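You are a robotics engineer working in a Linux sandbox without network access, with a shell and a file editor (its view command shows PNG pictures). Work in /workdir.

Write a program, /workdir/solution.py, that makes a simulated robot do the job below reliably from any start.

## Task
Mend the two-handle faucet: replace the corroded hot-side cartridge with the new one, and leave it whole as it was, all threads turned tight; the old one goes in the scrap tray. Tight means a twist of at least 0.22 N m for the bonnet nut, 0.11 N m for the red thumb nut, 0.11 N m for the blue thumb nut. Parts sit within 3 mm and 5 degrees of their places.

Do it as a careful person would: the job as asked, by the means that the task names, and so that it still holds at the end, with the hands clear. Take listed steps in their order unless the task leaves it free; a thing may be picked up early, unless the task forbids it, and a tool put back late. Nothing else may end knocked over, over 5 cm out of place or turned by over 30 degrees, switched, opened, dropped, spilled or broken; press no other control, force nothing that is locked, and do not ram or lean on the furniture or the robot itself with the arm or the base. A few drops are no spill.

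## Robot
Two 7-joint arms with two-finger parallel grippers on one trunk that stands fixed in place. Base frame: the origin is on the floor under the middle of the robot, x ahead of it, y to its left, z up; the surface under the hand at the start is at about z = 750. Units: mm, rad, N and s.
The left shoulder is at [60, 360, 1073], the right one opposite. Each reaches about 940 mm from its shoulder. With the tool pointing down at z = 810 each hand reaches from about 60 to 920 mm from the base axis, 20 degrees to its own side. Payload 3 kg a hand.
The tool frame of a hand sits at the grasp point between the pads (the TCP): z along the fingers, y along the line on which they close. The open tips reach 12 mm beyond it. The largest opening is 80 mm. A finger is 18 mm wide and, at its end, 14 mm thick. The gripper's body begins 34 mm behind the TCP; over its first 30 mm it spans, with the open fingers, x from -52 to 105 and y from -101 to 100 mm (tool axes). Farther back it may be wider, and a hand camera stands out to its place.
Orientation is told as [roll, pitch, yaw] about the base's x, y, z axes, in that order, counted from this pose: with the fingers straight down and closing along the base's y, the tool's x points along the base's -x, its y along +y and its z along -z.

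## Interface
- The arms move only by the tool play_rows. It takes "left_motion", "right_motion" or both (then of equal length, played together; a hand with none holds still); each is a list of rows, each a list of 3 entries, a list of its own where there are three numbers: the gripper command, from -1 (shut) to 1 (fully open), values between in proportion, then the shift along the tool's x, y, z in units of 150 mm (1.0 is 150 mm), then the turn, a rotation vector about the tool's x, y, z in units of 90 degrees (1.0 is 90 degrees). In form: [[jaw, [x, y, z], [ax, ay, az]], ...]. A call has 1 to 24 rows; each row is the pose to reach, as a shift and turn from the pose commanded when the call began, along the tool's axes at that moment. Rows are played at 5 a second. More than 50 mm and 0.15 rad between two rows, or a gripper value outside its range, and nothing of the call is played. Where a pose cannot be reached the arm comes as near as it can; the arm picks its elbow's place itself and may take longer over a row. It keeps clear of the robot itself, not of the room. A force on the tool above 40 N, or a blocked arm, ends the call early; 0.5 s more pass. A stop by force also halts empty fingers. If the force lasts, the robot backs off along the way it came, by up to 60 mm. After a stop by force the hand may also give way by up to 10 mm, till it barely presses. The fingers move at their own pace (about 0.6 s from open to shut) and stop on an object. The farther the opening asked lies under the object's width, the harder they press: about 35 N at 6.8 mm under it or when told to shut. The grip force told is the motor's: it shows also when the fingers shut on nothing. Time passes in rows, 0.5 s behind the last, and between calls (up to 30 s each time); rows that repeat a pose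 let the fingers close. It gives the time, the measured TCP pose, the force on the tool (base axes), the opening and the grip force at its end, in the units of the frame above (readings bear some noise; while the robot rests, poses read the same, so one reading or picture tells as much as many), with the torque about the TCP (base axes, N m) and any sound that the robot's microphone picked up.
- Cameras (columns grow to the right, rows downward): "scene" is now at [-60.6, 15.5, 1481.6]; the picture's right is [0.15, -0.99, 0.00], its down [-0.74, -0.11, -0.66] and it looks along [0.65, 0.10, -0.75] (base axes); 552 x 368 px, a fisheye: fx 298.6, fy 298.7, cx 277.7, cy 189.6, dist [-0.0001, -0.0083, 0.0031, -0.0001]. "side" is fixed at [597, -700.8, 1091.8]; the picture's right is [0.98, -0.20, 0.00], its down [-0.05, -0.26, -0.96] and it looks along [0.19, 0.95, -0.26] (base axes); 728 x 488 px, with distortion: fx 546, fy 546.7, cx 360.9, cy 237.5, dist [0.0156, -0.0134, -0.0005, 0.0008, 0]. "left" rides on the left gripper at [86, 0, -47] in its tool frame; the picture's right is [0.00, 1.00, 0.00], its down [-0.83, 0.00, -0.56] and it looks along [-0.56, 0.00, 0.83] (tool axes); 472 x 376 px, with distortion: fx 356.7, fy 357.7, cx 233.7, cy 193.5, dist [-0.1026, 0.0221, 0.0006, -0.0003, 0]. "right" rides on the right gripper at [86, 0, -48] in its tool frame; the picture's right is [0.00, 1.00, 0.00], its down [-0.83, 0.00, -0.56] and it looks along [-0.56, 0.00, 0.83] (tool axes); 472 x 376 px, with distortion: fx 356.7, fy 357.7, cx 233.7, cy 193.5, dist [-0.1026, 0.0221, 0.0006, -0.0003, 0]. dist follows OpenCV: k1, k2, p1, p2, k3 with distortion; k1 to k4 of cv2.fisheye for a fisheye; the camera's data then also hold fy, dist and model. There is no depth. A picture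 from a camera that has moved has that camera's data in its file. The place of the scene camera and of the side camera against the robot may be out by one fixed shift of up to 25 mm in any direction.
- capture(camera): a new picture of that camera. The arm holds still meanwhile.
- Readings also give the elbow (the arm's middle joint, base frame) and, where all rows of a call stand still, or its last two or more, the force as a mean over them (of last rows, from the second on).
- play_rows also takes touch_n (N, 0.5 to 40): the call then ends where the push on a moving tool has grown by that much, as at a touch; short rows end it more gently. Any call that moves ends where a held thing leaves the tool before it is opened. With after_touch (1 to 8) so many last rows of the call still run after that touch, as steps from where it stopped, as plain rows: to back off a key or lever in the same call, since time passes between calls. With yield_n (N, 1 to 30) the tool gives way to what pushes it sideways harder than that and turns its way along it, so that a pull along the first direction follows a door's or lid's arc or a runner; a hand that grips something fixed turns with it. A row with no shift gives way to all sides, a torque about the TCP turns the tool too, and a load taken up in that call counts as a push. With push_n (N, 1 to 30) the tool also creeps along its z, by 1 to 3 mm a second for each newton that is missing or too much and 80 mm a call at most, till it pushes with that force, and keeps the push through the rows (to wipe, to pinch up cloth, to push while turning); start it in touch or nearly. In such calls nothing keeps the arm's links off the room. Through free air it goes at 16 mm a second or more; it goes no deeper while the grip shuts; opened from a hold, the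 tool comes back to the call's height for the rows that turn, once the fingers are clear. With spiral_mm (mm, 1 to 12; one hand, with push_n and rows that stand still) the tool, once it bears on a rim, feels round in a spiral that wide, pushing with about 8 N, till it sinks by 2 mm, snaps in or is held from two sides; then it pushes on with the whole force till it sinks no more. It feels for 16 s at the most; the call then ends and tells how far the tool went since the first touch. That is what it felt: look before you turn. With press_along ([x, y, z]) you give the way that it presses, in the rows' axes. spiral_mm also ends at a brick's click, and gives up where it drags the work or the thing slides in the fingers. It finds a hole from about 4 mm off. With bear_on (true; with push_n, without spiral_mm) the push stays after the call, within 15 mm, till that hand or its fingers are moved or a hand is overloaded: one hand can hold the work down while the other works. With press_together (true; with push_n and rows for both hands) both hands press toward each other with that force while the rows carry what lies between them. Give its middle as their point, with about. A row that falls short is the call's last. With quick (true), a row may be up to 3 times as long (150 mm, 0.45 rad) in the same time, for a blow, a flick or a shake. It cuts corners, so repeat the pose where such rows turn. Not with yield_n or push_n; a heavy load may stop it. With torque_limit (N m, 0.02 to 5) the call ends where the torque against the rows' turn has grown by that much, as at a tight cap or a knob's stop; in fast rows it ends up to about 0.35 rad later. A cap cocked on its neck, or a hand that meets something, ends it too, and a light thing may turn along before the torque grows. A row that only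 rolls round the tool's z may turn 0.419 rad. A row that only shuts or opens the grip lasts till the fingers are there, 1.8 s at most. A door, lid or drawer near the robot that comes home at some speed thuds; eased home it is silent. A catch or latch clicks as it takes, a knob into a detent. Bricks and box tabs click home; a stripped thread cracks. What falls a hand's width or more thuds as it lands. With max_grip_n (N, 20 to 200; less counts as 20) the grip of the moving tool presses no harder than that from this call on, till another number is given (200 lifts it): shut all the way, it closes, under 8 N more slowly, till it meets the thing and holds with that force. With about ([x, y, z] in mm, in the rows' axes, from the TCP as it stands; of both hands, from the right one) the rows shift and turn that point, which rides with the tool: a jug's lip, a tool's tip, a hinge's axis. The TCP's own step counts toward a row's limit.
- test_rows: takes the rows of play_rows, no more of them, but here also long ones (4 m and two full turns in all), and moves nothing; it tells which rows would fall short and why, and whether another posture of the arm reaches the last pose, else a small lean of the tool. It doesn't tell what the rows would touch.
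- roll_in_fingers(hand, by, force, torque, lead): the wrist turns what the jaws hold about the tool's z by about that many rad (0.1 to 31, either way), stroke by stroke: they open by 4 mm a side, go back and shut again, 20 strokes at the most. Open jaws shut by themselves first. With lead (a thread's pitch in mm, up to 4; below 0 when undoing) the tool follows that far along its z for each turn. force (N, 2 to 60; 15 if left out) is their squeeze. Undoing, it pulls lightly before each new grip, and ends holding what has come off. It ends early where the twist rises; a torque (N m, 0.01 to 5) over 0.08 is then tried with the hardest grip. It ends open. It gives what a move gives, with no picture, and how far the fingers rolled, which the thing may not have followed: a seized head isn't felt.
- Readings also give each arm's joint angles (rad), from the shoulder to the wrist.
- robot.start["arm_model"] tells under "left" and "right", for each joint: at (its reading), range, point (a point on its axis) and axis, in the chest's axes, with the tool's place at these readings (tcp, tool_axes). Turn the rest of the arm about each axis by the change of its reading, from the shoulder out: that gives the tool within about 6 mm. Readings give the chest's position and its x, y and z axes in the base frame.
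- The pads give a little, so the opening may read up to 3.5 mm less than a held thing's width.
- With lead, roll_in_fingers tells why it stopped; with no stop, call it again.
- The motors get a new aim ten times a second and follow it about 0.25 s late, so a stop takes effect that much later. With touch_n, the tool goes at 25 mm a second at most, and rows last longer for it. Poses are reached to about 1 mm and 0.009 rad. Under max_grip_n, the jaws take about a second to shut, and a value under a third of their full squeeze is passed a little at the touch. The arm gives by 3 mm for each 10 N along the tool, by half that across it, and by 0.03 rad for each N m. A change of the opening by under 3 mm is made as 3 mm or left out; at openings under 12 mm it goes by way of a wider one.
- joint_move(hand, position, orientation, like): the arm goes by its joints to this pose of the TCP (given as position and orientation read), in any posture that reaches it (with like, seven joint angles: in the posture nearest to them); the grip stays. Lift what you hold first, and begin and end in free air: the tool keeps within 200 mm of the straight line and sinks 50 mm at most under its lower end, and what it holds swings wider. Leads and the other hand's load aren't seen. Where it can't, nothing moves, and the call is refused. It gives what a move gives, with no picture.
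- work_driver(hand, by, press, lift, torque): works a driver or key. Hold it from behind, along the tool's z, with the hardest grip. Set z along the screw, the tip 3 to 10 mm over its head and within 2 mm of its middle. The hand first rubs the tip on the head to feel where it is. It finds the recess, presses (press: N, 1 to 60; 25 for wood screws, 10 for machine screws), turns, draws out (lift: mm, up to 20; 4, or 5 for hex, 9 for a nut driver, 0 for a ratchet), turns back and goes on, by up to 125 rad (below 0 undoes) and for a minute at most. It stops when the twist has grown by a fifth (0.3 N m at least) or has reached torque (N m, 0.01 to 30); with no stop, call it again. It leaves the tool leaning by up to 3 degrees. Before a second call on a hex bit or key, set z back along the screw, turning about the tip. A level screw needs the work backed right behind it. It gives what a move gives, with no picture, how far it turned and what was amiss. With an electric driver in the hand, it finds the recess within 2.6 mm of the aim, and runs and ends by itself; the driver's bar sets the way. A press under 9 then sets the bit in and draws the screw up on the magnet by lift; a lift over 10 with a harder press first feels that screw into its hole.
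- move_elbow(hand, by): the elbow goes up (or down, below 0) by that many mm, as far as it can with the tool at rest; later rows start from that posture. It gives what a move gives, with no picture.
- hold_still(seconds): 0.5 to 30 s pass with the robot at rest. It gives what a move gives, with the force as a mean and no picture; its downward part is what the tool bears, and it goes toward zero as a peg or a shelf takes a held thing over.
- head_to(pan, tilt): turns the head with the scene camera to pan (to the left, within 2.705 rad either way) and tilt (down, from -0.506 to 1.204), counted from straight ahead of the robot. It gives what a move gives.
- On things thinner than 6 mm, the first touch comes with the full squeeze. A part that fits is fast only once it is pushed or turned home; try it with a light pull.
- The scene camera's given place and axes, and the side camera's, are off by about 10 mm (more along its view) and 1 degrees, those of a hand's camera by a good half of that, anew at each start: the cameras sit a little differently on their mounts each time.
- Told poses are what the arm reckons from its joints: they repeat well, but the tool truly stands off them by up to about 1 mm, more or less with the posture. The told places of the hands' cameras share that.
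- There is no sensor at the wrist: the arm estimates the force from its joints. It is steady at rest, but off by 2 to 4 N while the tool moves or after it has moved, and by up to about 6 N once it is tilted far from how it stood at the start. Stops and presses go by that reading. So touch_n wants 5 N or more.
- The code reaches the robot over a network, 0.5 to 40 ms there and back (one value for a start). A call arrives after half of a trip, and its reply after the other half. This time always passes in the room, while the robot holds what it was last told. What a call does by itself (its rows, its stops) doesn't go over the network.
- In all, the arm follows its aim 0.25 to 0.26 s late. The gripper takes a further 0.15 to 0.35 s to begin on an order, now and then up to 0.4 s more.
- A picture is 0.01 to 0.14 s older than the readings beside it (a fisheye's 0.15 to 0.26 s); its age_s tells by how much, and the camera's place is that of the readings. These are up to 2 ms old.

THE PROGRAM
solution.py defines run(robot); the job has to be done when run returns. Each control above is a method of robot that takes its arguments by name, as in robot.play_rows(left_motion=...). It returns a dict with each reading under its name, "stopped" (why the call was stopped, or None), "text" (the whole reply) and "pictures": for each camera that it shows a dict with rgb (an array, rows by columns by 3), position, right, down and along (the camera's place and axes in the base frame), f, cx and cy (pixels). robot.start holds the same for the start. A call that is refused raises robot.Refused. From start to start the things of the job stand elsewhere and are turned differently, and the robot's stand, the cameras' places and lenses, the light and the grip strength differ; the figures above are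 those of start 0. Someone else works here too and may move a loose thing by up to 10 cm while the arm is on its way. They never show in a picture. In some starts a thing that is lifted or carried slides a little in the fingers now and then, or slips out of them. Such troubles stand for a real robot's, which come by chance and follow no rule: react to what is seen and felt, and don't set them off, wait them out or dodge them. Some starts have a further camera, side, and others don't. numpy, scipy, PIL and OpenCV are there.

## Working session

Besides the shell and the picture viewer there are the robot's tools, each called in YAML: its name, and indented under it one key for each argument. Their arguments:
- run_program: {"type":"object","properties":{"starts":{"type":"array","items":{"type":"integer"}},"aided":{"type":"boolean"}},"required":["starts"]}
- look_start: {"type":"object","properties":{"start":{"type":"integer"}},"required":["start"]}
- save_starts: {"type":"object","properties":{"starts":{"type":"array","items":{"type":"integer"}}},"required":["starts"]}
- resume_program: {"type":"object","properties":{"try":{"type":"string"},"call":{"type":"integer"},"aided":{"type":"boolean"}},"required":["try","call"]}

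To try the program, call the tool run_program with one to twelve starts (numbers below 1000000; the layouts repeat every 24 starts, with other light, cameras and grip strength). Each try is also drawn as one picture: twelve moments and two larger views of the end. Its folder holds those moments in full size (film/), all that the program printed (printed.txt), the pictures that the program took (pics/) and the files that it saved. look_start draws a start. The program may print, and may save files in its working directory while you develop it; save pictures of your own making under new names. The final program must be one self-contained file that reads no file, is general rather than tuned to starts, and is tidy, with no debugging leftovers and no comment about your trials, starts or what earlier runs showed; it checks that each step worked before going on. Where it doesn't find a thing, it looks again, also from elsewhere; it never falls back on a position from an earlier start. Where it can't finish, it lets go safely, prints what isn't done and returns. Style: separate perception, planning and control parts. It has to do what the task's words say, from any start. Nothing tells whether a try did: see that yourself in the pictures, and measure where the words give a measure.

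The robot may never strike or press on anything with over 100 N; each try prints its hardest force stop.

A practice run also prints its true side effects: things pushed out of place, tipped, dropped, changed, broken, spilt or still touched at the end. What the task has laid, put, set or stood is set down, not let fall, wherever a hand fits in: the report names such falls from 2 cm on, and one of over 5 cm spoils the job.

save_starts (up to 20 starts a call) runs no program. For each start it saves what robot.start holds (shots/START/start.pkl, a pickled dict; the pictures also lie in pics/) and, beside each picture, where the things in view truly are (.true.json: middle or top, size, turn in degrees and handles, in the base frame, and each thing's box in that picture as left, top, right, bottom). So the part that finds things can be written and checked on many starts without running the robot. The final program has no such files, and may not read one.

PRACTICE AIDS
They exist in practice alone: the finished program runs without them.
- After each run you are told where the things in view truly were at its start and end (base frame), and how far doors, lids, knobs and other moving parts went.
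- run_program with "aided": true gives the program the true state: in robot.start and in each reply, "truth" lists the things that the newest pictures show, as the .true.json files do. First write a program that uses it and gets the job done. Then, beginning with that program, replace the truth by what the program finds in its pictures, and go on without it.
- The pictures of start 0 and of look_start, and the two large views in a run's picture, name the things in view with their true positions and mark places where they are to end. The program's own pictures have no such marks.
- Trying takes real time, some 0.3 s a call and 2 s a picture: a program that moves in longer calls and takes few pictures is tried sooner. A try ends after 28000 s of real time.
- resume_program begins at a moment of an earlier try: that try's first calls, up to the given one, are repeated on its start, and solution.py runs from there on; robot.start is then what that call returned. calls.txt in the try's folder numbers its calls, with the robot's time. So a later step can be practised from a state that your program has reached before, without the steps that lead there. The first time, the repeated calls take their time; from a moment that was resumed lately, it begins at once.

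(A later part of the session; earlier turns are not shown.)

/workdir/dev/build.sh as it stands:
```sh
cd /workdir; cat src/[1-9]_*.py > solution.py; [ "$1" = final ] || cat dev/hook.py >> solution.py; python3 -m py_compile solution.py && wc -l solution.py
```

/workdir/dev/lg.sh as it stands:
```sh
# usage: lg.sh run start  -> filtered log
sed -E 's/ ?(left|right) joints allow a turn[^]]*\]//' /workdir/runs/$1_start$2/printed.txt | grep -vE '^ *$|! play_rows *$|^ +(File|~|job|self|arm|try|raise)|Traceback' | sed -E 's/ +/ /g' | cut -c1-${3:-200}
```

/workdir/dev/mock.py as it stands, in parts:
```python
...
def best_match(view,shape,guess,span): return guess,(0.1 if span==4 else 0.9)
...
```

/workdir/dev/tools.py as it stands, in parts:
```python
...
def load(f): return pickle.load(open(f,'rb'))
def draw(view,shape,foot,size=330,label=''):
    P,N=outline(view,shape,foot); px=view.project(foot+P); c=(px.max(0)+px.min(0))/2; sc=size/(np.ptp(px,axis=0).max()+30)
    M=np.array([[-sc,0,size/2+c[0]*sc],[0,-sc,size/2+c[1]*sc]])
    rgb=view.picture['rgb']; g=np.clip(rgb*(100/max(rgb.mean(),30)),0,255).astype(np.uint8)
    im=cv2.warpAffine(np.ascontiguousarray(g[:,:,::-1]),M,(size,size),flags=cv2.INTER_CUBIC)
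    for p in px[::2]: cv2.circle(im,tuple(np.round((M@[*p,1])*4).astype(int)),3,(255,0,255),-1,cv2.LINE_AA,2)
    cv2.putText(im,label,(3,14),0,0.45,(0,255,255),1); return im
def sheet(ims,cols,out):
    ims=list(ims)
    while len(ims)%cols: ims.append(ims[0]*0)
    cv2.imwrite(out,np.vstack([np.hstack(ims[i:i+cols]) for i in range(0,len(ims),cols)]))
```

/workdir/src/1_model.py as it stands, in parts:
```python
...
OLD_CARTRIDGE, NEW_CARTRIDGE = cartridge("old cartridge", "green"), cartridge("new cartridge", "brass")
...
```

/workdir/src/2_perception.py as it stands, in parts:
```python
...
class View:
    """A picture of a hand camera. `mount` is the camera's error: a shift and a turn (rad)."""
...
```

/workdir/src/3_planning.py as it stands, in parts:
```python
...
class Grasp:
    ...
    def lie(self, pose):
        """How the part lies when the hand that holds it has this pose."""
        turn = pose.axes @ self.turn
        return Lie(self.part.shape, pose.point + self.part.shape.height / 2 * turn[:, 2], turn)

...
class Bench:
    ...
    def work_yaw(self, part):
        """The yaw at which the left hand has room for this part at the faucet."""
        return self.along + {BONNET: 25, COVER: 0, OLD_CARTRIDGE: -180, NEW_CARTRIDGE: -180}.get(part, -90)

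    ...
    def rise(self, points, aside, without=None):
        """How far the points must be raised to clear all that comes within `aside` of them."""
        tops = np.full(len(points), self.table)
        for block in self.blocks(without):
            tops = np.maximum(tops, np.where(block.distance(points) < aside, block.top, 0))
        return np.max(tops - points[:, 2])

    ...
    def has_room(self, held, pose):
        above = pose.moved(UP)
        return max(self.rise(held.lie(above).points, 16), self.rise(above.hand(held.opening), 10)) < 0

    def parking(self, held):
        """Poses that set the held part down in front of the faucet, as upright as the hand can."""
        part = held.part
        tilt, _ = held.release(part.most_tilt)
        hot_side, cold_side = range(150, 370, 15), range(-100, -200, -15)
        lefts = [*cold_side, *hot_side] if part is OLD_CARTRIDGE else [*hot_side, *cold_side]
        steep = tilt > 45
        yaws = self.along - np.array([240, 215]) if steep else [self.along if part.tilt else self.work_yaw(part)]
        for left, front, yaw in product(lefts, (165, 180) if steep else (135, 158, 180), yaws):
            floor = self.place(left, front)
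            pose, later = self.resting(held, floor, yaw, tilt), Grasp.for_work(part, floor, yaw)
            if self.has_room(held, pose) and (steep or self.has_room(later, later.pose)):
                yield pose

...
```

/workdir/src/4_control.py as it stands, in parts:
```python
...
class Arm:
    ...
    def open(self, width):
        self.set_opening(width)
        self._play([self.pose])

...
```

```bash
cd /workdir; python3 - <<'EOF'
def sub(f,a,b):
    s=open(f).read(); assert s.count(a)==1,(f,a,s.count(a)); open(f,'w').write(s.replace(a,b))
sub('src/3_planning.py','''        hot_side, cold_side = range(150, 370, 15), range(-100, -200, -15)
        lefts = [*cold_side, *hot_side] if part is OLD_CARTRIDGE else [*hot_side, *cold_side]
        steep = tilt > 45
        yaws = self.along - np.array([240, 215]) if steep else [self.along if part.tilt else self.work_yaw(part)]
        for left, front, yaw in product(lefts, (165, 180) if steep else (135, 158, 180), yaws):
''','''        steep = tilt > 45
        hot_side, cold_side = (product((165, 180) if steep else (135, 158, 180), lefts)
                               for lefts in (range(150, 370, 15), range(-100, -230, -15)))
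        places = chain(cold_side, hot_side) if part is OLD_CARTRIDGE else chain(hot_side, cold_side)
        yaws = self.along - np.array([240, 215]) if steep else [self.along if part.tilt else self.work_yaw(part)]
        for (front, left), yaw in product(places, yaws):
''')
EOF
for s in 0 1 2 3 4; do python3 dev/mock.py $s 0; done; bash dev/build.sh
```

```text
  set red thumb nut [638.  210.  758.5] lean 0 yaw 0 tilt 0->0
  set handle [638.  285.  763.2] lean 0 yaw 0 tilt 0->0
  set trim cover [638.  360.  766.6] lean 0 yaw 90 tilt 40->40
  set bonnet nut [638. 420. 759.] lean 0 yaw 90 tilt 40->40
  set old cartridge [638.  -85.  785.8] lean 0 yaw -90 tilt 0->0
  set old cartridge [ 740.  -180.   789.8] lean 0 yaw 0 tilt 0->0
The faucet is mended and the old cartridge is in the scrap tray.
sim 665 calls 515 cpu 3
  set red thumb nut [638.  110.  758.5] lean 0 yaw 0 tilt 0->0
  set handle [638.  185.  763.2] lean 0 yaw 0 tilt 0->0
  set trim cover [638.  260.  766.6] lean 0 yaw 90 tilt 40->40
  set bonnet nut [638. 320. 759.] lean 0 yaw 90 tilt 40->40
  set old cartridge [ 638.  -185.   785.8] lean 0 yaw -90 tilt 0->0
  set old cartridge [ 740.  -280.   789.8] lean 0 yaw 0 tilt 0->0
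The faucet is mended and the old cartridge is in the scrap tray.
sim 664 calls 515 cpu 3
  set red thumb nut [638.  160.  758.5] lean 0 yaw 0 tilt 0->0
  set handle [638.  235.  763.2] lean 0 yaw 0 tilt 0->0
  set trim cover [638.  310.  766.6] lean 0 yaw 90 tilt 40->40
  set bonnet nut [638. 370. 759.] lean 0 yaw 90 tilt 40->40
  set old cartridge [ 638.  -135.   785.8] lean 0 yaw -90 tilt 0->0
  set old cartridge [ 740.  -230.   789.8] lean 0 yaw 0 tilt 0->0
The faucet is mended and the old cartridge is in the scrap tray.
sim 665 calls 515 cpu 3
  set red thumb nut [638.  260.  758.5] lean 0 yaw 0 tilt 0->0
  set handle [638.  335.  763.2] lean 0 yaw 0 tilt 0->0
  set trim cover [638.  410.  766.6] lean 0 yaw 90 tilt 40->40
  set bonnet nut [638. 470. 759.] lean 0 yaw 90 tilt 40->40
  set old cartridge [638.  -35.  785.8] lean 0 yaw -90 tilt 0->0
  set old cartridge [ 740.  -130.   789.8] lean 0 yaw 0 tilt 0->0
The faucet is mended and the old cartridge is in the scrap tray.
sim 662 calls 515 cpu 2
  set red thumb nut [638.  310.  758.5] lean 0 yaw 0 tilt 0->0
  set handle [638.  385.  763.2] lean 0 yaw 0 tilt 0->0
  set trim cover [638.  460.  766.6] lean 0 yaw 90 tilt 40->40
  set bonnet nut [638. 520. 759.] lean 0 yaw 90 tilt 40->40
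  set old cartridge [638.   15.  785.8] lean 0 yaw -90 tilt 0->0
  set old cartridge [740.  -80.  789.8] lean 0 yaw 0 tilt 0->0
The faucet is mended and the old cartridge is in the scrap tray.
sim 662 calls 515 cpu 2
1654 solution.py
```

```bash
cd /workdir; python3 - <<'EOF'
def sub(f,a,b):
    s=open(f).read(); assert s.count(a)==1,(f,a,s.count(a)); open(f,'w').write(s.replace(a,b))
sub('src/3_planning.py','(range(150, 370, 15), range(-100, -230, -15))','(range(140, 341, 10), range(-100, -231, -10))')
sub('src/3_planning.py','self.rise(held.lie(above).points, 16)','self.rise(held.lie(above).points, 13)')
EOF
python3 dev/mock.py 0 0; bash dev/build.sh
```

```text
  set red thumb nut [638.  200.  758.5] lean 0 yaw 0 tilt 0->0
  set handle [638.  270.  763.2] lean 0 yaw 0 tilt 0->0
  set trim cover [638.  340.  766.6] lean 0 yaw 90 tilt 40->40
  set bonnet nut [638. 400. 759.] lean 0 yaw 90 tilt 40->40
  set old cartridge [638.  -90.  785.8] lean 0 yaw -90 tilt 0->0
  set old cartridge [ 740.  -180.   789.8] lean 0 yaw 0 tilt 0->0
The faucet is mended and the old cartridge is in the scrap tray.
sim 665 calls 515 cpu 2
1654 solution.py
```

run_program:
  starts: [36,46]
  aided: true

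```text
start 36: the program ran to its end; ended at 816 s after 588 calls; force stops 0; side effects: none; picture: runs/019_start36/film.png
truly, at the start (base frame, mm): two-handle faucet middle [730.0, 60.0, 816.0], turned -90.0 degrees; new cartridge middle [750.0, 297.0, 790.0], turned -9.0 degrees; trim cover middle [773.0, 162.0, 818.0], turned -90.0 degrees; faucet handle middle [773.0, 162.0, 852.0], turned -90.0 degrees; trim cover middle [773.0, -42.0, 818.0], turned -90.0 degrees; faucet handle middle [773.0, -42.0, 852.0], turned -90.0 degrees; red thumb nut middle [773.0, 162.0, 874.0], turned -90.0 degrees; blue thumb nut middle [773.0, -42.0, 874.0], turned -90.0 degrees; scrap tray inside top [740.0, -180.0, 754.0], turned -90.0 degrees; scrap tray middle [740.0, -180.0, 761.0], turned -90.0 degrees; spares dish middle [750.0, 297.0, 757.0], turned -99.0 degrees
truly, at the end (base frame, mm): two-handle faucet middle [729.0, 59.0, 816.0], turned -90.0 degrees; new cartridge middle [771.0, 160.0, 838.0], turned -9.0 degrees; trim cover middle [771.0, 161.0, 818.0], turned -91.0 degrees; faucet handle middle [771.0, 160.0, 852.0], turned -90.0 degrees; trim cover middle [773.0, -42.0, 818.0], turned -90.0 degrees; faucet handle middle [772.0, -42.0, 852.0], turned -90.0 degrees; red thumb nut middle [771.0, 161.0, 874.0], turned 160.0 degrees; blue thumb nut middle [772.0, -42.0, 874.0], turned -102.0 degrees; corroded hot-side cartridge middle [735.0, -180.0, 790.0], turned -90.0 degrees; scrap tray inside top [740.0, -180.0, 754.0], turned -90.0 degrees
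truly, parts that move: brown carton back bottom flap turns from 90 (shut) to 0 (open) degrees: 0 at the start, 0 to 0 on the way, 0 at the end; brown carton front bottom flap turns from 90 (shut) to 0 (open) degrees: 0 at the start, 0 to 0 on the way, 0 at the end; brown carton left bottom flap turns from 90 (shut) to 0 (open) degrees: 0 at the start, 0 to 0 on the way, 0 at the end

start 46: the program ran to its end; ended at 430 s after 274 calls; force stops 0; side effects: none; picture: runs/019_start46/film.png
truly, at the start (base frame, mm): two-handle faucet middle [730.0, -40.0, 816.0], turned -90.0 degrees; new cartridge middle [766.0, 205.0, 790.0], turned -1.0 degrees; trim cover middle [773.0, 62.0, 818.0], turned -90.0 degrees; faucet handle middle [773.0, 62.0, 852.0], turned -90.0 degrees; trim cover middle [773.0, -142.0, 818.0], turned -90.0 degrees; faucet handle middle [773.0, -142.0, 852.0], turned -90.0 degrees; red thumb nut middle [773.0, 62.0, 874.0], turned -90.0 degrees; blue thumb nut middle [773.0, -142.0, 874.0], turned -90.0 degrees; scrap tray inside top [740.0, -280.0, 754.0], turned -90.0 degrees; spares dish middle [766.0, 205.0, 757.0], turned -91.0 degrees; scrap tray middle [740.0, -280.0, 761.0], turned -90.0 degrees
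truly, at the end (base frame, mm): two-handle faucet middle [731.0, -39.0, 816.0], turned -90.0 degrees; new cartridge middle [774.0, 62.0, 838.0], turned -1.0 degrees; trim cover middle [639.0, 241.0, 766.0], turned -90.0 degrees; faucet handle middle [638.0, 170.0, 763.0], turned -90.0 degrees; trim cover middle [773.0, -141.0, 818.0], turned -90.0 degrees; faucet handle middle [773.0, -141.0, 852.0], turned -90.0 degrees; bonnet nut middle [640.0, 301.0, 759.0], turned -105.0 degrees; red thumb nut middle [639.0, 100.0, 758.0], turned 105.0 degrees; blue thumb nut middle [773.0, -141.0, 874.0], turned -90.0 degrees; corroded hot-side cartridge middle [735.0, -281.0, 790.0], turned -90.0 degrees; scrap tray inside top [740.0, -280.0, 754.0], turned -90.0 degrees
truly, parts that move: brown carton back bottom flap turns from 90 (shut) to 0 (open) degrees: 0 at the start, 0 to 0 on the way, 0 at the end; brown carton front bottom flap turns from 90 (shut) to 0 (open) degrees: 0 at the start, 0 to 0 on the way, 0 at the end; brown carton left bottom flap turns from 90 (shut) to 0 (open) degrees: 0 at the start, 0 to 0 on the way, 0 at the end
```

```bash
cd /workdir; bash dev/lg.sh 019 46 190 | tail -60
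```

```text
 320.9 #200 close_on L G(old cartridge,P[774. 62.6 801.9]y-90t0,w11/26) 20.00 -> None pt=[774.1 62.6 801.9] e=[0.1 0.3 0.2] gap=11.5 F=[ 0.1 -0.1 0.3] off=[-0.3 0. 48.2]
 322.4 #202 pulls_free L -> True pt=[773.7 62.6 807.2] e=[-0.3 0.3 -0.5] gap=11.5 F=[ 0.5 0.6 -1.2]
 322.4 #202 T corroded (774,62,844 y-90 t0)
 327.9 #204 T corroded (618,-134,851 y-90 t0)
 330.0 #205 T corroded (638,-188,831 y-90 t0)
 334.8 #206 sink L 749.85 -> -0.10 pt=[ 638.5 -187.7 749.8] e=[ 1.3 1.2 -0. ] gap=11.5 F=[-0.8 0.2 -0.2]
 334.8 #206 T corroded (639,-189,787 y-90 t1)
 337.7 #208 set_down L -> None P[ 637.2 -188.9 858.6]y-90t0
 338.6 #211 best_match S3green [ 637.2 -188.9 749.9] 15 -> ([ 638.7 -187.9 749.9],0.75) p20
 338.6 #212 STEP put the old cartridge in the scrap tray rt=724
 340.3 #216 best_match S3green [ 638.7 -187.9 749.9] 15 -> ([ 638.5 -187.9 749.9],0.76) p21
 348.9 #220 best_match S3green [ 638.5 -187.9 749.9] 30 -> ([ 641.2 -186. 749.9],0.68) p22
 350.6 #222 best_match S3green [ 641.2 -186. 749.9] 30 -> ([ 641.6 -185.8 749.9],0.76) p23
 354.0 #224 best_match S3green [ 641.2 -185.9 749.9] 30 -> ([ 640.9 -192.5 749.9],0.75) p24
 355.3 #226 best_match S3green [ 637.8 -189. 749.9] 10 -> ([ 637.8 -189.5 749.9],0.77) p25
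 357.9 #228 best_match S3green [ 637.7 -189.1 749.9] 10 -> ([ 637.7 -189.1 749.9],0.82) p26
 359.1 #230 best_match S3green [ 637.7 -189.1 749.9] 10 -> ([ 637.6 -189.2 749.9],0.82) p27
 361.1 #232 best_match S3green [ 637.7 -189.1 749.9] 10 -> ([ 637.6 -188.8 749.9],0.75) p28
 361.1 #232 finish 749.85 -> 0.19 mount=[-1.9 -3.9 -1.3] [-0.1 -0.1 -0.3] foot=[ 637.7 -189.1 749.9]
 366.7 #234 spot_vessel scrap tray 749.85 -> ([ 734.5 -280.6 753.9],0.46,True) 
 369.1 #236 best_match S3green [ 637.7 -189.1 749.9] 15 -> ([ 637.7 -188.7 749.9],0.73) p30
 375.1 #239 sink R 749.85 -> -1.25 pt=[ 637.3 -189.6 748.6] e=[-0.4 -0.9 -1.2] gap=26.2 F=[-1.5 0.4 1.1]
 376.7 #240 close_on R G(old cartridge,P[ 637.7 -188.7 749.9]y0t0,w11/26) -> None pt=[ 637.7 -189.2 749.9] e=[-0.7 -0.5 -1.3] gap=11.5 F=[-1.1 0.4 1.9] off=[-0.7 0. 46.7]
 379.9 #242 T corroded (735,-280,828 y-90 t0)
 383.9 #243 sink R 753.85 -> -0.20 pt=[ 735.1 -281. 753.7] e=[ 0.6 -0.4 0. ] gap=11.5 F=[-1.6 0.5 1.6]
 383.9 #243 T corroded (736,-281,791 y-90 t0)
 386.7 #245 set_down R -> None P[ 734.5 -280.6 860.1]y0t0
 387.6 #247 best_match S3green [ 734.5 -280.6 753.9] 15 -> ([ 734.1 -281.9 753.9],0.75) p31
 390.5 #248 STEP fit the new cartridge rt=800
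 395.4 #250 best_match S3brass [774. 62.6 801.9] 8 -> ([773.8 62. 801.9],0.80) p32
 397.8 #253 best_match S3brass [766. 205. 753.9] 15 -> ([766.2 205. 753.9],0.80) p33
 399.2 #256 best_match S3brass [766.2 205. 753.9] 6 -> ([766.3 204.3 753.9],0.82) p34
 403.8 #258 sink L 753.85 -> -0.35 pt=[766.9 204.5 753.5] e=[ 0.6 0.2 -0.4] gap=26.6 F=[0. 0.6 1.4]
 405.3 #259 close_on L G(new cartridge,P[766.3 204.3 753.9]y-90t0,w11/26) -> None pt=[766.5 204.3 753.9] e=[ 0.2 -0.1 -0.2] gap=11.5 F=[-0.4 -0.7 0.2] off=[ 0.1 0. 47.8]
 408.5 #260 T new cartr(774,63,877 y-1 t0)
 410.6 #261 T new cartr(774,63,859 y-1 t0)
 413.5 #262 sink L 801.85 -> -0.10 pt=[774.1 61.7 801.8] e=[ 0.2 -0.3 -0. ] gap=11.5 F=[0.3 0.3 0.9]
 413.5 #262 T new cartr(774,63,839 y-1 t0)
 413.5 #262 insert L new cartridge -90.42 -> None pt=[774.1 61.7 801.8] e=[ 0.2 -0.3 -0. ] gap=11.5 F=[0.3 0.3 0.9] off=[ 0.1 0. 47.8]
 416.7 #266 best_match S3brass [773.8 62. 801.9] 8 -> ([774.5 62.3 801.9],0.65) p35
 416.7 #266 STEP fit the bonnet nut rt=844
 419.6 #267 ! play_rows left hand out of reach, approached as far as the arm can: row 9 (row 9: the arm is stretched; short by 1.0 mm and 0.122 rad)
While trying to fit the bonnet nut: the left arm cannot reach that far.
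 419.6 #267 STEP fit the bonnet nut rt=848
 420.7 #268 ! play_rows left hand out of reach, approached as far as the arm can: row 2 (row 2: the arm is stretched; short by 1.0 mm and 0.105 rad)
While trying to fit the bonnet nut: the left arm cannot reach that far.
 420.7 #268 STEP fit the bonnet nut rt=851
 421.8 #269 ! play_rows left hand out of reach, approached as far as the arm can: row 2 (row 2: the arm is stretched; short by 2.0 mm and 0.07 rad)
While trying to fit the bonnet nut: the left arm cannot reach that far.
 421.8 #269 STEP fit the bonnet nut rt=853
 422.8 #270 ! play_rows left hand out of reach, approached as far as the arm can: row 2 (row 2: the arm is stretched; short by 1.0 mm and 0.087 rad)
While trying to fit the bonnet nut: the left arm cannot reach that far.
 422.8 #270 STEP fit the bonnet nut rt=855
 423.7 #271 ! play_rows left hand out of reach, approached as far as the arm can: row 2 (row 2: the arm is stretched; short by 2.0 mm and 0.07 rad)
While trying to fit the bonnet nut: the left arm cannot reach that far.
 423.7 #271 STEP fit the bonnet nut rt=857
 424.6 #272 ! play_rows left hand out of reach, approached as far as the arm can: row 2 (row 2: the arm is stretched; short by 2.0 mm and 0.07 rad)
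While trying to fit the bonnet nut: the left arm cannot reach that far.
Not done: fit the bonnet nut; fit the trim cover; fit the handle; fit the red thumb nut; make sure that the blue thumb nut is tight.
 429.5 #274 END rt=865
```

```bash
cd /workdir; bash dev/lg.sh 019 36 170 | grep -v ' T ' | cut -c1-170
```

```text
 0.0 #0 STEP find the faucet rt=0
 2.0 #1 best_match S1red [700.1 -32.9 866. ] 8 -> ([704.3 -35. 866. ],0.30) p0
 2.0 #1 best_match S2 [704.3 -35. 839. ] 3 -> ([702. -34.5 839. ],0.23) p0
 2.0 #1 best_match S1red [763.6 164.7 866. ] 8 -> ([768. 163. 866.],0.87) p0
 2.0 #1 best_match S2 [768. 163. 839.] 3 -> ([768.1 163. 839. ],0.71) p0
 2.0 #1 best_match S1red [1019.6 76.3 866. ] 8 -> ([1019.9 75.8 866. ],0.81) p0
 2.0 #1 best_match S2 [1019.9 75.8 839. ] 3 -> ([1018.3 77.1 839. ],0.40) p0
 4.8 #3 best_match S1red [768. 163. 866.] 30 -> ([768.8 165.2 866. ],0.94) p1
 6.5 #5 best_match S1red [768.8 165.2 866. ] 30 -> ([768.4 164.5 866. ],0.93) p2
 9.9 #7 best_match S1red [769.4 164.8 866. ] 30 -> ([768.7 157.2 866. ],0.97) p3
 11.2 #9 best_match S1red [772.8 160.6 866. ] 10 -> ([772.6 160.5 866. ],0.95) p4
 13.7 #11 best_match S1red [772.8 160.6 866. ] 10 -> ([772.9 161.3 866. ],0.94) p5
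 15.1 #13 best_match S1red [772.9 160.9 866. ] 10 -> ([773.1 160.8 866. ],0.95) p6
 17.1 #15 best_match S1red [772.9 160.8 866. ] 10 -> ([772.4 160.9 866. ],0.96) p7
 24.4 #21 feel_top L [772.9 160.8 866. ] -> 883.25 
 24.4 #21 finish 866.25 -> 0.23 mount=[-4.5 5. 1.1] [0.3 0.3 0.1] foot=[772.8 160.9 866.2]
 29.4 #23 best_match S1blue [771.2 -41.5 866.2] 8 -> ([771.5 -41.4 866.2],0.90) p8
 29.4 #23 best_match S2 [771.5 -41.4 839.2] 3 -> ([771.5 -41.6 839.2],0.82) p8
 29.4 #23 best_match S1blue [1011. 108. 866.2] 8 -> ([1020.1 108. 866.2],0.41) p8
 29.4 #23 best_match S2 [1020.1 108. 839.2] 3 -> ([1019.8 108.2 839.2],0.20) p8
 29.4 #23 STEP find the new cartridge rt=52
 32.5 #25 spot_vessel spares dish 750.25 -> ([745.4 296.6 754.2],80.51,True) 
 34.1 #27 best_match S3brass [745.4 296.6 754.2] 15 -> ([750. 296.4 754.2],0.74) p10
 34.1 #27 STEP take off the red thumb nut rt=59
 40.0 #29 best_match S1red [772.8 160.9 866.2] 8 -> ([773. 160.6 866.2],0.96) p11
 42.9 #31 sink L 866.25 -> 0.05 pt=[773.3 160.5 866.3] e=[ 0.3 -0.1 0. ] gap=36.1 F=[-0.9 2.6 -0.1]
 44.2 #32 close_on L G(red thumb nut,P[773. 160.6 866.2]y-186t0,w21/36) 30.00 -> None pt=[773.1 161.3 866.2] e=[ 0.3 0.7 -0. ] gap=21.2 F=[-1.3 4.5 -0.1] off=[-0.2 0. 16.
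 51.1 #39 stroke L 84.38 1.00 -> True pt=[772.9 161.5 866.9] e=[ 0.2 0.9 -0.1] gap=21.2 F=[ 1.2 6.7 -1.8]
 78.4 #53 pulls_free L -> False pt=[773.1 161.4 869. ] e=[-0.3 0.8 -0. ] gap=21.2 F=[-0.3 5. -1.1]
 88.1 #59 pulls_free L -> True pt=[773. 160.2 875.7] e=[ 0. -0.4 -0.1] gap=21.2 F=[-0.6 1.3 -1.4]
 95.7 #62 sink L 750.25 -> 0.10 pt=[638.5 199.1 750.3] e=[ 0.3 -0.6 -0. ] gap=21.2 F=[0. 1.3 0.2]
 99.0 #64 set_down L -> None P[638.3 199.7 891.1]y-0t0
 100.2 #67 best_match S1red [638.3 199.7 750.2] 15 -> ([636.9 198.4 750.2],0.86) p12
 100.2 #68 STEP take off the handle rt=213
 102.4 #70 best_match S2white [773. 160.6 839.2] 8 -> ([772.9 160.5 839.2],0.81) p13
 106.0 #72 sink L 839.25 -> -0.45 pt=[772.7 160.7 838.8] e=[-0.2 0.2 -0.5] gap=58.2 F=[ 0.2 2. -1.4]
 107.2 #73 close_on L G(handle,P[772.9 160.5 839.2]y-0t0,w43/58) 20.00 -> None pt=[772.9 160.7 839.2] e=[ 0.4 0.2 -0.2] gap=43.7 F=[ 0.6 2.7 -1.2] off=[ 0.4 0. 20.8]
 108.7 #75 pulls_free L -> True pt=[772.9 160.9 845.2] e=[ 0.4 0.4 -0.3] gap=43.7 F=[ 0.8 2. -2.4]
 116.9 #78 sink L 750.25 -> 0.20 pt=[639.3 268.9 750.5] e=[ 0.7 -0.7 0. ] gap=43.7 F=[-1.1 1. 0.2]
 120.0 #80 set_down L -> None P[638.6 269.6 886.5]y-0t0
 121.2 #83 best_match S2white [638.6 269.6 750.2] 15 -> ([638.2 269.1 750.2],0.76) p14
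 121.2 #84 STEP take off the trim cover rt=259
 124.8 #86 best_match S4 [772.9 160.5 802.2] 8 -> ([773.2 160.6 802.2],0.69) p15
 129.4 #88 sink L 802.25 -> 0.09 pt=[772.7 160.7 802.3] e=[-0.5 0.2 0.1] gap=63.7 F=[0.3 1.6 1.5]
 130.6 #89 close_on L G(trim cover,P[773.2 160.6 802.2]y90t40,w48/64) 20.00 -> None pt=[772.7 160.6 802.2] e=[-0.5 0.2 0.1] gap=48.5 F=[0.3 1.6 1.4] off=[-14.1 0. 21. ]
 132.1 #91 pulls_free L -> True pt=[772.8 161.5 807.7] e=[-0.4 1.1 -0.5] gap=48.5 F=[ 1.6 1.3 -0.2]
 142.1 #94 sink L 750.25 -> 0.10 pt=[640.2 340.7 750.3] e=[ 0.6 0.9 -0. ] gap=48.5 F=[1.1 1.9 0.8]
 145.0 #96 set_down L -> None P[639.6 339.8 885.1]y90t40
 146.0 #99 best_match S3 [639.6 339.8 750.2] 15 -> ([640.3 341. 750.2],0.68) p16
 146.0 #100 STEP take off the bonnet nut rt=306
 148.7 #102 best_match S3brass [773.2 160.6 808.2] 8 -> ([773.3 160.4 808.2],0.80) p17
 153.0 #104 sink L 808.25 -> 0.19 pt=[773.5 160.7 808.4] e=[0.2 0.3 0.2] gap=51.5 F=[1.6 3.2 0.3]
 154.5 #105 close_on L G(bonnet nut,P[773.3 160.4 808.2]y115t40,w35/50) 30.00 -> None pt=[773.3 160.4 808.2] e=[-0. 0.2 0.3] gap=35.2 F=[0.7 2.9 1. ] off=[-8.7 0. 14.7]
 158.2 #110 stroke L 144.50 1.50 -> True pt=[773.9 160.8 808.4] e=[0.6 0.6 0.4] gap=35.2 F=[5.9 2.1 1.5]
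 286.9 #184 pulls_free L -> True pt=[773.7 160.1 818.7] e=[ 0.4 -0.1 0.2] gap=34.5 F=[ 1.5 3.5 -1.4]
 298.7 #188 sink L 750.25 -> -0.43 pt=[640.3 399.6 749.8] e=[-0.1 -0.2 -0. ] gap=34.5 F=[1.6 0.9 1.6]
 301.8 #190 set_down L -> None P[640.4 399.8 893.4]y90t40
 303.5 #193 best_match S2brass [640.4 399.8 750.2] 15 -> ([633.3 400. 750.2],0.86) p18
 303.5 #194 STEP take off the old cartridge rt=679
 310.8 #197 best_match S3green [773.3 160.4 802.2] 8 -> ([773.1 160.7 802.2],0.75) p19
 315.5 #199 sink L 802.25 -> 0.35 pt=[773. 161.3 802.6] e=[-0.1 0.6 0.3] gap=26.5 F=[-0.5 1.8 -0.2]
 317.1 #200 close_on L G(old cartridge,P[773.1 160.7 802.2]y-90t0,w11/26) 20.00 -> None pt=[773.2 160.7 802.2] e=[ 0.1 0. -0.4] gap=11.5 F=[0.1 2.8 0.1] off=[-0. 0. 47.6]
 318.5 #202 pulls_free L -> True pt=[773. 161.1 808.3] e=[-0.1 0.4 -0.3] gap=11.5 F=[-1.6 1.9 -1.9]
 331.0 #206 sink L 750.25 -> -0.80 pt=[635. -89. 749.5] e=[-1.2 1.2 0. ] gap=11.5 F=[ 0.4 0.9 -1.1]
 333.9 #208 set_down L -> None P[636.2 -90.2 859.6]y-90t0
 334.9 #211 best_match S3green [636.2 -90.2 750.2] 15 -> ([634.5 -89.1 750.2],0.76) p20
 334.9 #212 STEP put the old cartridge in the scrap tray rt=729
 336.6 #216 best_match S3green [634.5 -89.1 750.2] 15 -> ([634.9 -89.1 750.2],0.76) p21
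 345.1 #220 best_match S3green [634.9 -89.1 750.2] 30 -> ([645.1 -94.9 750.2],0.72) p22
 346.6 #222 best_match S3green [645.1 -94.9 750.2] 30 -> ([643.9 -93.5 750.2],0.74) p23
 350.0 #224 best_match S3green [642.7 -94.5 750.2] 30 -> ([627.9 -95.5 750.2],0.74) p24
 351.3 #226 best_match S3green [634.8 -87.6 750.2] 10 -> ([634.3 -87.6 750.2],0.78) p25
 353.7 #228 best_match S3green [634.8 -87.5 750.2] 10 -> ([635. -87.3 750.2],0.82) p26
 354.9 #230 best_match S3green [634.9 -87.5 750.2] 10 -> ([634.7 -87.6 750.2],0.81) p27
 357.0 #232 best_match S3green [634.8 -87.5 750.2] 10 -> ([635. -87.6 750.2],0.73) p28
 357.0 #232 finish 750.25 -> 0.22 mount=[10.2 -5.9 1.4] [ 0.4 -0.4 0.2] foot=[634.9 -87.5 750.2]
 362.6 #234 spot_vessel scrap tray 750.25 -> ([ 735. -180.1 754.2],89.21,True) 
 364.4 #236 best_match S3green [634.9 -87.5 750.2] 15 -> ([634.7 -87.5 750.2],0.72) p30
 370.8 #239 sink R 750.25 -> 0.25 pt=[635.2 -87.3 750.5] e=[0.5 0.2 0.2] gap=26.0 F=[-0.7 0.5 2.2]
 372.4 #240 close_on R G(old cartridge,P[634.7 -87.5 750.2]y0t0,w11/26) -> None pt=[634.7 -87.3 750.2] e=[ 0.3 0.2 -0. ] gap=11.5 F=[-0.7 0.6 1.6] off=[ 0.3 0. 48. ]
 379.6 #243 sink R 754.25 -> 0.10 pt=[ 734.8 -180.3 754.3] e=[-0.2 -0.2 0. ] gap=11.5 F=[-1. 0.3 1.6]
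 382.3 #245 set_down R -> None P[ 735. -180.1 859.3]y0t0
 383.4 #247 best_match S3green [ 735. -180.1 754.2] 15 -> ([ 734.9 -179.8 754.2],0.76) p31
 386.7 #248 STEP fit the new cartridge rt=807
 390.6 #250 best_match S3brass [773.1 160.7 802.2] 8 -> ([772.9 160.1 802.2],0.82) p32
 392.3 #253 best_match S3brass [750. 296.4 754.2] 15 -> ([750.2 296.7 754.2],0.81) p33
 393.8 #256 best_match S3brass [750.2 296.7 754.2] 6 -> ([750.1 296. 754.2],0.83) p34
 398.3 #258 sink L 754.25 -> -0.95 pt=[749.6 295.8 753.3] e=[-0.5 -0.2 -1. ] gap=26.5 F=[0.6 2.8 1.1]
 399.9 #259 close_on L G(new cartridge,P[750.1 296. 754.2]y-90t0,w11/26) -> None pt=[749.5 296. 754.2] e=[-0.6 -0.1 -1.1] gap=11.5 F=[0.6 2.8 1.1] off=[ 0.1 0. 46.9]
 408.2 #262 sink L 802.25 -> 0.00 pt=[773.3 159.9 802.2] e=[ 0.4 -0.1 -0. ] gap=11.5 F=[0.4 1.9 0.3]
 408.2 #262 insert L new cartridge -90.43 -> None pt=[773.3 159.9 802.2] e=[ 0.4 -0.1 -0. ] gap=11.5 F=[0.4 1.9 0.3] off=[ 0.1 0. 46.9]
 411.2 #266 best_match S3brass [772.9 160.1 802.2] 8 -> ([773.3 160.1 802.2],0.68) p35
 411.2 #266 STEP fit the bonnet nut rt=853
 418.4 #269 best_match S3brass [773.3 160.1 802.2] 8 -> ([772.9 160. 802.2],0.50) p36
 420.9 #272 best_match S2brass [633.3 400. 750.2] 15 -> ([633.1 400.1 750.2],0.86) p37
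 423.0 #275 best_match S2brass [633.1 400.1 750.2] 6 -> ([633.4 400.4 750.2],0.84) p38
 427.3 #277 sink L 750.25 -> 0.39 pt=[633.6 400.3 750.6] e=[ 0.1 -0.1 0.4] gap=50.4 F=[ 3.3 1.9 -0.5]
 428.6 #278 close_on L G(bonnet nut,P[633.4 400.4 750.2]y90t40,w35/50) -> None pt=[633.4 400.4 750.2] e=[-0.1 -0.2 0.2] gap=34.5 F=[ 3.5 2. -0.1] off=[-9. 0. 14.4]
 443.0 #282 sink L 812.75 -> 0.40 pt=[773.6 161. 813.1] e=[0.7 1.1 0. ] gap=34.5 F=[-0.2 4.9 -0.1]
 443.0 #282 insert L bonnet nut 114.51 -> None pt=[773.6 161. 813.1] e=[0.7 1.1 0. ] gap=34.5 F=[-0.2 4.9 -0.1] off=[-9. 0. 14.4]
 447.4 #288 stroke L 84.62 1.50 -> True pt=[773.3 161. 812.8] e=[0.4 1.1 0.5] gap=34.5 F=[3.6 4.6 1.9]
 456.9 #296 stroke L 84.62 1.50 -> True pt=[772.7 160.7 812.7] e=[-0.3 0.8 0.2] gap=34.5 F=[3.4 4.6 1.5]
 465.9 #304 stroke L 84.62 1.50 -> True pt=[772.5 160.6 812. ] e=[-0.5 0.6 0.1] gap=34.5 F=[1.7 3.9 0.7]
 475.3 #312 stroke L 84.62 1.50 -> True pt=[772.2 160.2 812. ] e=[-0.4 -0. 0.2] gap=34.5 F=[0.3 1.6 1.2]
 484.7 #320 stroke L 84.62 1.50 -> True pt=[772.4 160.3 811.4] e=[-0.5 0.3 0.4] gap=34.5 F=[-1.4 1.6 0.9]
 493.5 #328 stroke L 84.62 1.50 -> True pt=[772.3 160.2 811.5] e=[-0.5 0.1 0.6] gap=34.5 F=[0.4 0.8 0.9]
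 502.6 #336 stroke L 84.62 1.50 -> True pt=[772.2 159.9 811.2] e=[-1. 0.1 0.6] gap=34.5 F=[-2.5 3.1 2.6]
 511.8 #344 stroke L 84.62 1.50 -> True pt=[772.3 160.1 811.1] e=[-0.8 0.3 0.5] gap=34.5 F=[-4.3 2.1 1.2]
 521.5 #352 stroke L 84.62 1.50 -> True pt=[772.1 159.8 810.7] e=[-0.7 -0.3 -0.1] gap=34.5 F=[2.1 2.4 2.3]
 530.7 #360 stroke L 84.62 1.50 -> True pt=[771.9 160.1 810.3] e=[-0.9 0. 0.3] gap=34.5 F=[0.6 0.9 1.8]
 539.7 #368 stroke L 84.62 1.50 -> True pt=[772. 160. 810.1] e=[-0.9 -0. 0. ] gap=34.5 F=[-1.4 2.2 1.8]
 549.7 #376 stroke L 84.62 1.50 -> True pt=[771.6 159.6 810.1] e=[-1.3 -0.4 0.2] gap=34.5 F=[-2.1 3.3 0. ]
 559.3 #384 stroke L 84.62 1.50 -> True pt=[771.5 159.5 809.7] e=[-1.5 -0.4 0.8] gap=34.5 F=[-3.1 3.6 1.3]
 568.1 #392 stroke L 84.62 1.50 -> True pt=[771.7 159.6 809.3] e=[-1.4 -0.3 0.4] gap=34.5 F=[-3.5 3.2 3.1]
 577.9 #400 stroke L 84.62 1.50 -> True pt=[771.7 159.8 809.2] e=[-0.8 -0.4 0. ] gap=34.5 F=[-5. -0.2 2. ]
 587.4 #408 stroke L 84.62 1.50 -> True pt=[771.8 159.7 808.8] e=[-0.5 -0.7 0.4] gap=34.5 F=[-3.5 2.1 3.8]
 596.7 #416 stroke L 84.62 1.50 -> True pt=[771.6 159.9 808.5] e=[-1.2 -0.2 0.4] gap=34.5 F=[-5.1 2.7 2.3]
 606.1 #424 stroke L 84.62 1.50 -> True pt=[771.6 159.9 808.3] e=[-1.2 -0.2 -0.3] gap=34.5 F=[-2.3 1.3 1.4]
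 616.2 #432 stroke L 84.62 1.50 -> True pt=[771.8 159.2 808.4] e=[-0.9 -1. 0.5] gap=35.6 F=[-5. -0.7 1.6]
 624.6 #439 stroke L 84.62 1.50 -> False pt=[772.6 160.1 808.1] e=[ 0.1 -0.1 -0.1] gap=35.6 F=[ 2.3 3.3 -0.4]
 631.4 #446 stroke L 84.62 0.00 -> False pt=[772.7 159.7 808.2] e=[-0.3 -0.2 0.7] gap=35.2 F=[ 2.3 2.4 -0.3]
 635.9 #450 best_match S3brass [772.9 160. 808.2] 8 -> ([771.9 160.2 808.2],0.64) p39
 635.9 #450 STEP fit the trim cover rt=1492
 637.8 #452 best_match S3brass [771.9 160.2 808.2] 8 -> ([771.6 160.2 808.2],0.63) p40
 640.1 #455 best_match S3 [640.3 341. 750.2] 15 -> ([640.2 340.8 750.2],0.67) p41
 642.7 #458 best_match S3 [640.2 340.8 750.2] 6 -> ([640.1 340.8 750.2],0.76) p42
 646.3 #460 sink L 750.25 -> -0.71 pt=[639.9 341.5 749.5] e=[-0.2 0.7 -0.7] gap=63.2 F=[-0.3 1.5 1.5]
 647.8 #461 close_on L G(trim cover,P[640.1 340.8 750.2]y90t40,w48/64) -> None pt=[640. 340.8 750.2] e=[-0.1 0.8 -0.8] gap=48.5 F=[-0.3 1.6 1.5] off=[-13. 0. 20.8]
 662.5 #466 sink L 802.25 -> 0.00 pt=[771.5 160.5 802.2] e=[-0.1 0.4 0. ] gap=48.5 F=[-0.2 2.7 0.3]
 662.5 #466 insert L trim cover 89.88 -> None pt=[771.5 160.5 802.2] e=[-0.1 0.4 0. ] gap=48.5 F=[-0.2 2.7 0.3] off=[-13. 0. 20.8]
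 666.3 #470 best_match S4 [771.6 160.2 802.2] 8 -> ([771.4 160.4 802.2],0.65) p43
 666.3 #470 STEP fit the handle rt=1585
 670.2 #472 best_match S4 [771.4 160.4 802.2] 8 -> ([771. 160.2 802.2],0.71) p44
 672.5 #475 best_match S2white [638.2 269.1 750.2] 15 -> ([638.5 269.2 750.2],0.77) p45
 674.5 #478 best_match S2white [638.5 269.2 750.2] 6 -> ([639.4 269. 750.2],0.82) p46
 678.3 #480 sink L 750.25 -> 0.05 pt=[640.2 269.3 750.3] e=[0.8 0.3 0. ] gap=57.5 F=[-0.4 0.9 0.2]
 679.7 #481 close_on L G(handle,P[639.4 269. 750.2]y0t0,w43/58) -> None pt=[639.4 268.6 750.2] e=[ 0.1 -0.4 0. ] gap=43.7 F=[-1.5 0.6 0. ] off=[ 0.1 0. 21. ]
 690.4 #485 sink L 839.25 -> 0.10 pt=[771.8 160.3 839.3] e=[ 0.8 0.1 -0. ] gap=43.7 F=[-0.3 0.5 -0.1]
 690.4 #485 insert L handle 0.03 -> None pt=[771.8 160.3 839.3] e=[ 0.8 0.1 -0. ] gap=43.7 F=[-0.3 0.5 -0.1] off=[ 0.1 0. 21. ]
 693.6 #489 best_match S2white [771. 160.2 839.2] 8 -> ([771.5 159.8 839.2],0.75) p47
 693.6 #489 STEP fit the red thumb nut rt=1683
 696.6 #491 best_match S2white [771.5 159.8 839.2] 8 -> ([771.5 160.1 839.2],0.78) p48
 699.9 #494 best_match S1red [636.9 198.4 750.2] 15 -> ([637.5 198.1 750.2],0.86) p49
 702.2 #497 best_match S1red [637.5 198.1 750.2] 6 -> ([637.8 198.3 750.2],0.86) p50
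 706.4 #499 sink L 750.25 -> -0.05 pt=[638. 198. 750.2] e=[ 0.2 -0.3 -0. ] gap=35.9 F=[-0.9 1.5 0.1]
 707.6 #500 close_on L G(red thumb nut,P[637.8 198.3 750.2]y0t0,w21/36) -> None pt=[637.8 198.1 750.2] e=[ 0.2 -0.2 -0.1] gap=21.2 F=[-1.1 1.4 0.1] off=[ 0.2 0. 15.9]
 715.0 #503 sink L 869.25 -> -0.40 pt=[771.9 160.6 868.9] e=[0.3 0.8 0. ] gap=21.2 F=[-0.4 2.2 -1.5]
 715.0 #503 insert L red thumb nut 84.29 -> None pt=[771.9 160.6 868.9] e=[0.3 0.8 0. ] gap=21.2 F=[-0.4 2.2 -1.5] off=[ 0.2 0. 15.9]
 722.8 #511 stroke L -185.70 1.00 -> True pt=[772. 161.1 868.1] e=[0.4 1.2 0.8] gap=21.2 F=[3.5 5.2 0.5]
 735.4 #521 stroke L -185.70 1.00 -> True pt=[772.4 161.2 867.8] e=[ 0.9 1.5 -0.3] gap=20.9 F=[2. 3. 1.2]
 747.6 #531 stroke L -185.70 1.00 -> True pt=[772.6 161.1 867.4] e=[1.2 1.3 0.5] gap=20.9 F=[ 4.6 4.4 -0.6]
 760.4 #541 stroke L -185.70 1.00 -> True pt=[772.6 160.8 866.4] e=[ 1.2 0.6 -0.1] gap=20.9 F=[ 0.3 4.7 -0.9]
 770.2 #550 stroke L -185.70 1.00 -> False pt=[770.7 160.5 866.3] e=[-0.8 0.6 0.5] gap=21.2 F=[-0.4 0.5 -1. ]
 778.5 #559 stroke L -80.70 0.00 -> False pt=[771.8 160. 866.3] e=[ 0.2 -0. -0.2] gap=21.2 F=[ 1.5 2.6 -0.4]
 781.5 #563 best_match S1red [771.5 160.1 866.2] 8 -> ([771. 160.5 866.2],0.95) p51
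 789.3 #569 feel_top L [771. 160.5 866.2] -> 883.05 
 789.3 #569 STEP make sure that the blue thumb nut is tight rt=2085
 797.1 #572 best_match S1blue [771.5 -43.1 866.2] 8 -> ([772.5 -41.7 866.2],0.93) p52
 800.1 #574 sink R 866.25 -> 0.35 pt=[773.4 -42.2 866.6] e=[ 0.9 -0.5 0.3] gap=36.6 F=[-1.4 1.2 1.9]
 801.7 #575 close_on R G(blue thumb nut,P[772.5 -41.7 866.2]y89t0,w21/36) 30.00 -> None pt=[772.9 -41.7 866.2] e=[ 0.4 -0.6 -0.9] gap=21.2 F=[-0.6 1.5 1.7] off=[-0.6 0. 1
 809.3 #584 stroke R 29.07 0.00 -> False pt=[772.8 -42.3 866.2] e=[ 0.3 -0. 0.2] gap=20.7 F=[-0.3 0.2 -0.3]
The faucet is mended and the old cartridge is in the scrap tray.
 816.0 #588 END rt=2164
```

```bash
cd /workdir; bash dev/lg.sh 019 36 170 | sed -n '/286.9/,/303.5/p'; for s in 1 2 5 11 13 17 20 22; do bash dev/lg.sh 013 $s 170 | grep -A12 'STEP fit and tighten the bonnet' | grep best_match | tail -1; done; cat dev/tools.py
```

```text
 286.9 #184 pulls_free L -> True pt=[773.7 160.1 818.7] e=[ 0.4 -0.1 0.2] gap=34.5 F=[ 1.5 3.5 -1.4]
 286.9 #184 T bonnet nu(772,161,828 y-50 t0)
 292.5 #186 T bonnet nu(648,388,815 y-102 t0)
 293.2 #187 T bonnet nu(640,400,815 y-105 t0)
 298.7 #188 sink L 750.25 -> -0.43 pt=[640.3 399.6 749.8] e=[-0.1 -0.2 -0. ] gap=34.5 F=[1.6 0.9 1.6]
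 298.7 #188 T bonnet nu(640,401,759 y-105 t0)
 301.8 #190 set_down L -> None P[640.4 399.8 893.4]y90t40
 303.5 #193 T bonnet nu(633,401,759 y-105 t0)
 397.5 #291 best_match S3brass [773. 162.9 802. ] 8 -> ([774.3 161.8 802. ],0.53) p35
 406.2 #291 best_match S3brass [773. 160.5 802.5] 8 -> ([773.2 160.7 802.5],0.55) p35
 408.6 #284 best_match S3brass [772.5 212.1 801.1] 8 -> ([772.2 211.7 801.1],0.49) p32
 434.5 #298 best_match S3brass [773.2 260.9 802.5] 8 -> ([772.6 260.3 802.5],0.51) p32
 407.8 #285 best_match S3brass [773. 159.9 801.9] 8 -> ([772.9 160.9 801.9],0.54) p32
 404.4 #286 best_match S3brass [772.6 162. 801.5] 8 -> ([773.1 163.6 801.5],0.50) p33
 402.2 #290 best_match S3brass [774.4 160.2 802.3] 8 -> ([773.7 160.3 802.3],0.55) p34
 419.4 #287 best_match S3brass [774.9 61.4 802.1] 8 -> ([773.6 62. 802.1],0.52) p32
import pickle,glob,os,sys,time
for f in sorted(glob.glob('/workdir/src/[1-9]_*.py')): exec(open(f).read())
np.set_printoptions(precision=2,suppress=True,linewidth=200)
def load(f): return pickle.load(open(f,'rb'))
def draw(view,shape,foot,size=330,label=''):
    P,N=outline(view,shape,foot); px=view.project(foot+P); c=(px.max(0)+px.min(0))/2; sc=size/(np.ptp(px,axis=0).max()+30)
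    M=np.array([[-sc,0,size/2+c[0]*sc],[0,-sc,size/2+c[1]*sc]])
    rgb=view.picture['rgb']; g=np.clip(rgb*(100/max(rgb.mean(),30)),0,255).astype(np.uint8)
    im=cv2.warpAffine(np.ascontiguousarray(g[:,:,::-1]),M,(size,size),flags=cv2.INTER_CUBIC)
    for p in px[::2]: cv2.circle(im,tuple(np.round((M@[*p,1])*4).astype(int)),3,(255,0,255),-1,cv2.LINE_AA,2)
    cv2.putText(im,label,(3,14),0,0.45,(0,255,255),1); return im
def sheet(ims,cols,out):
    ims=list(ims)
    while len(ims)%cols: ims.append(ims[0]*0)
    cv2.imwrite(out,np.vstack([np.hstack(ims[i:i+cols]) for i in range(0,len(ims),cols)]))
```

```bash
cd /workdir; cat > dev/v3.py <<'EOF'
exec(open('/workdir/dev/tools.py').read())
ims=[]
for f,g in (('019_start36/p036',[772.9,160,802.2]),('019_start36/p035',[773.3,160.1,802.2]),('013_start5/p032',[772.2,211.7,801.1]),('013_start17/p033',[773.1,163.6,801.5])):
    d=load(f'/workdir/runs/{f}.pkl'); v=View(d['pic'],d['mount']); g=np.array(g)
    foot,s=best_match(v,NEW_CARTRIDGE.fitted,g,8); ims.append(draw(v,NEW_CARTRIDGE.fitted,foot,label=f'{s:.2f}'))
sheet(ims,4,'/workdir/pics/v3.png')
EOF
python3 dev/v3.py
```

```text
(no output)
```

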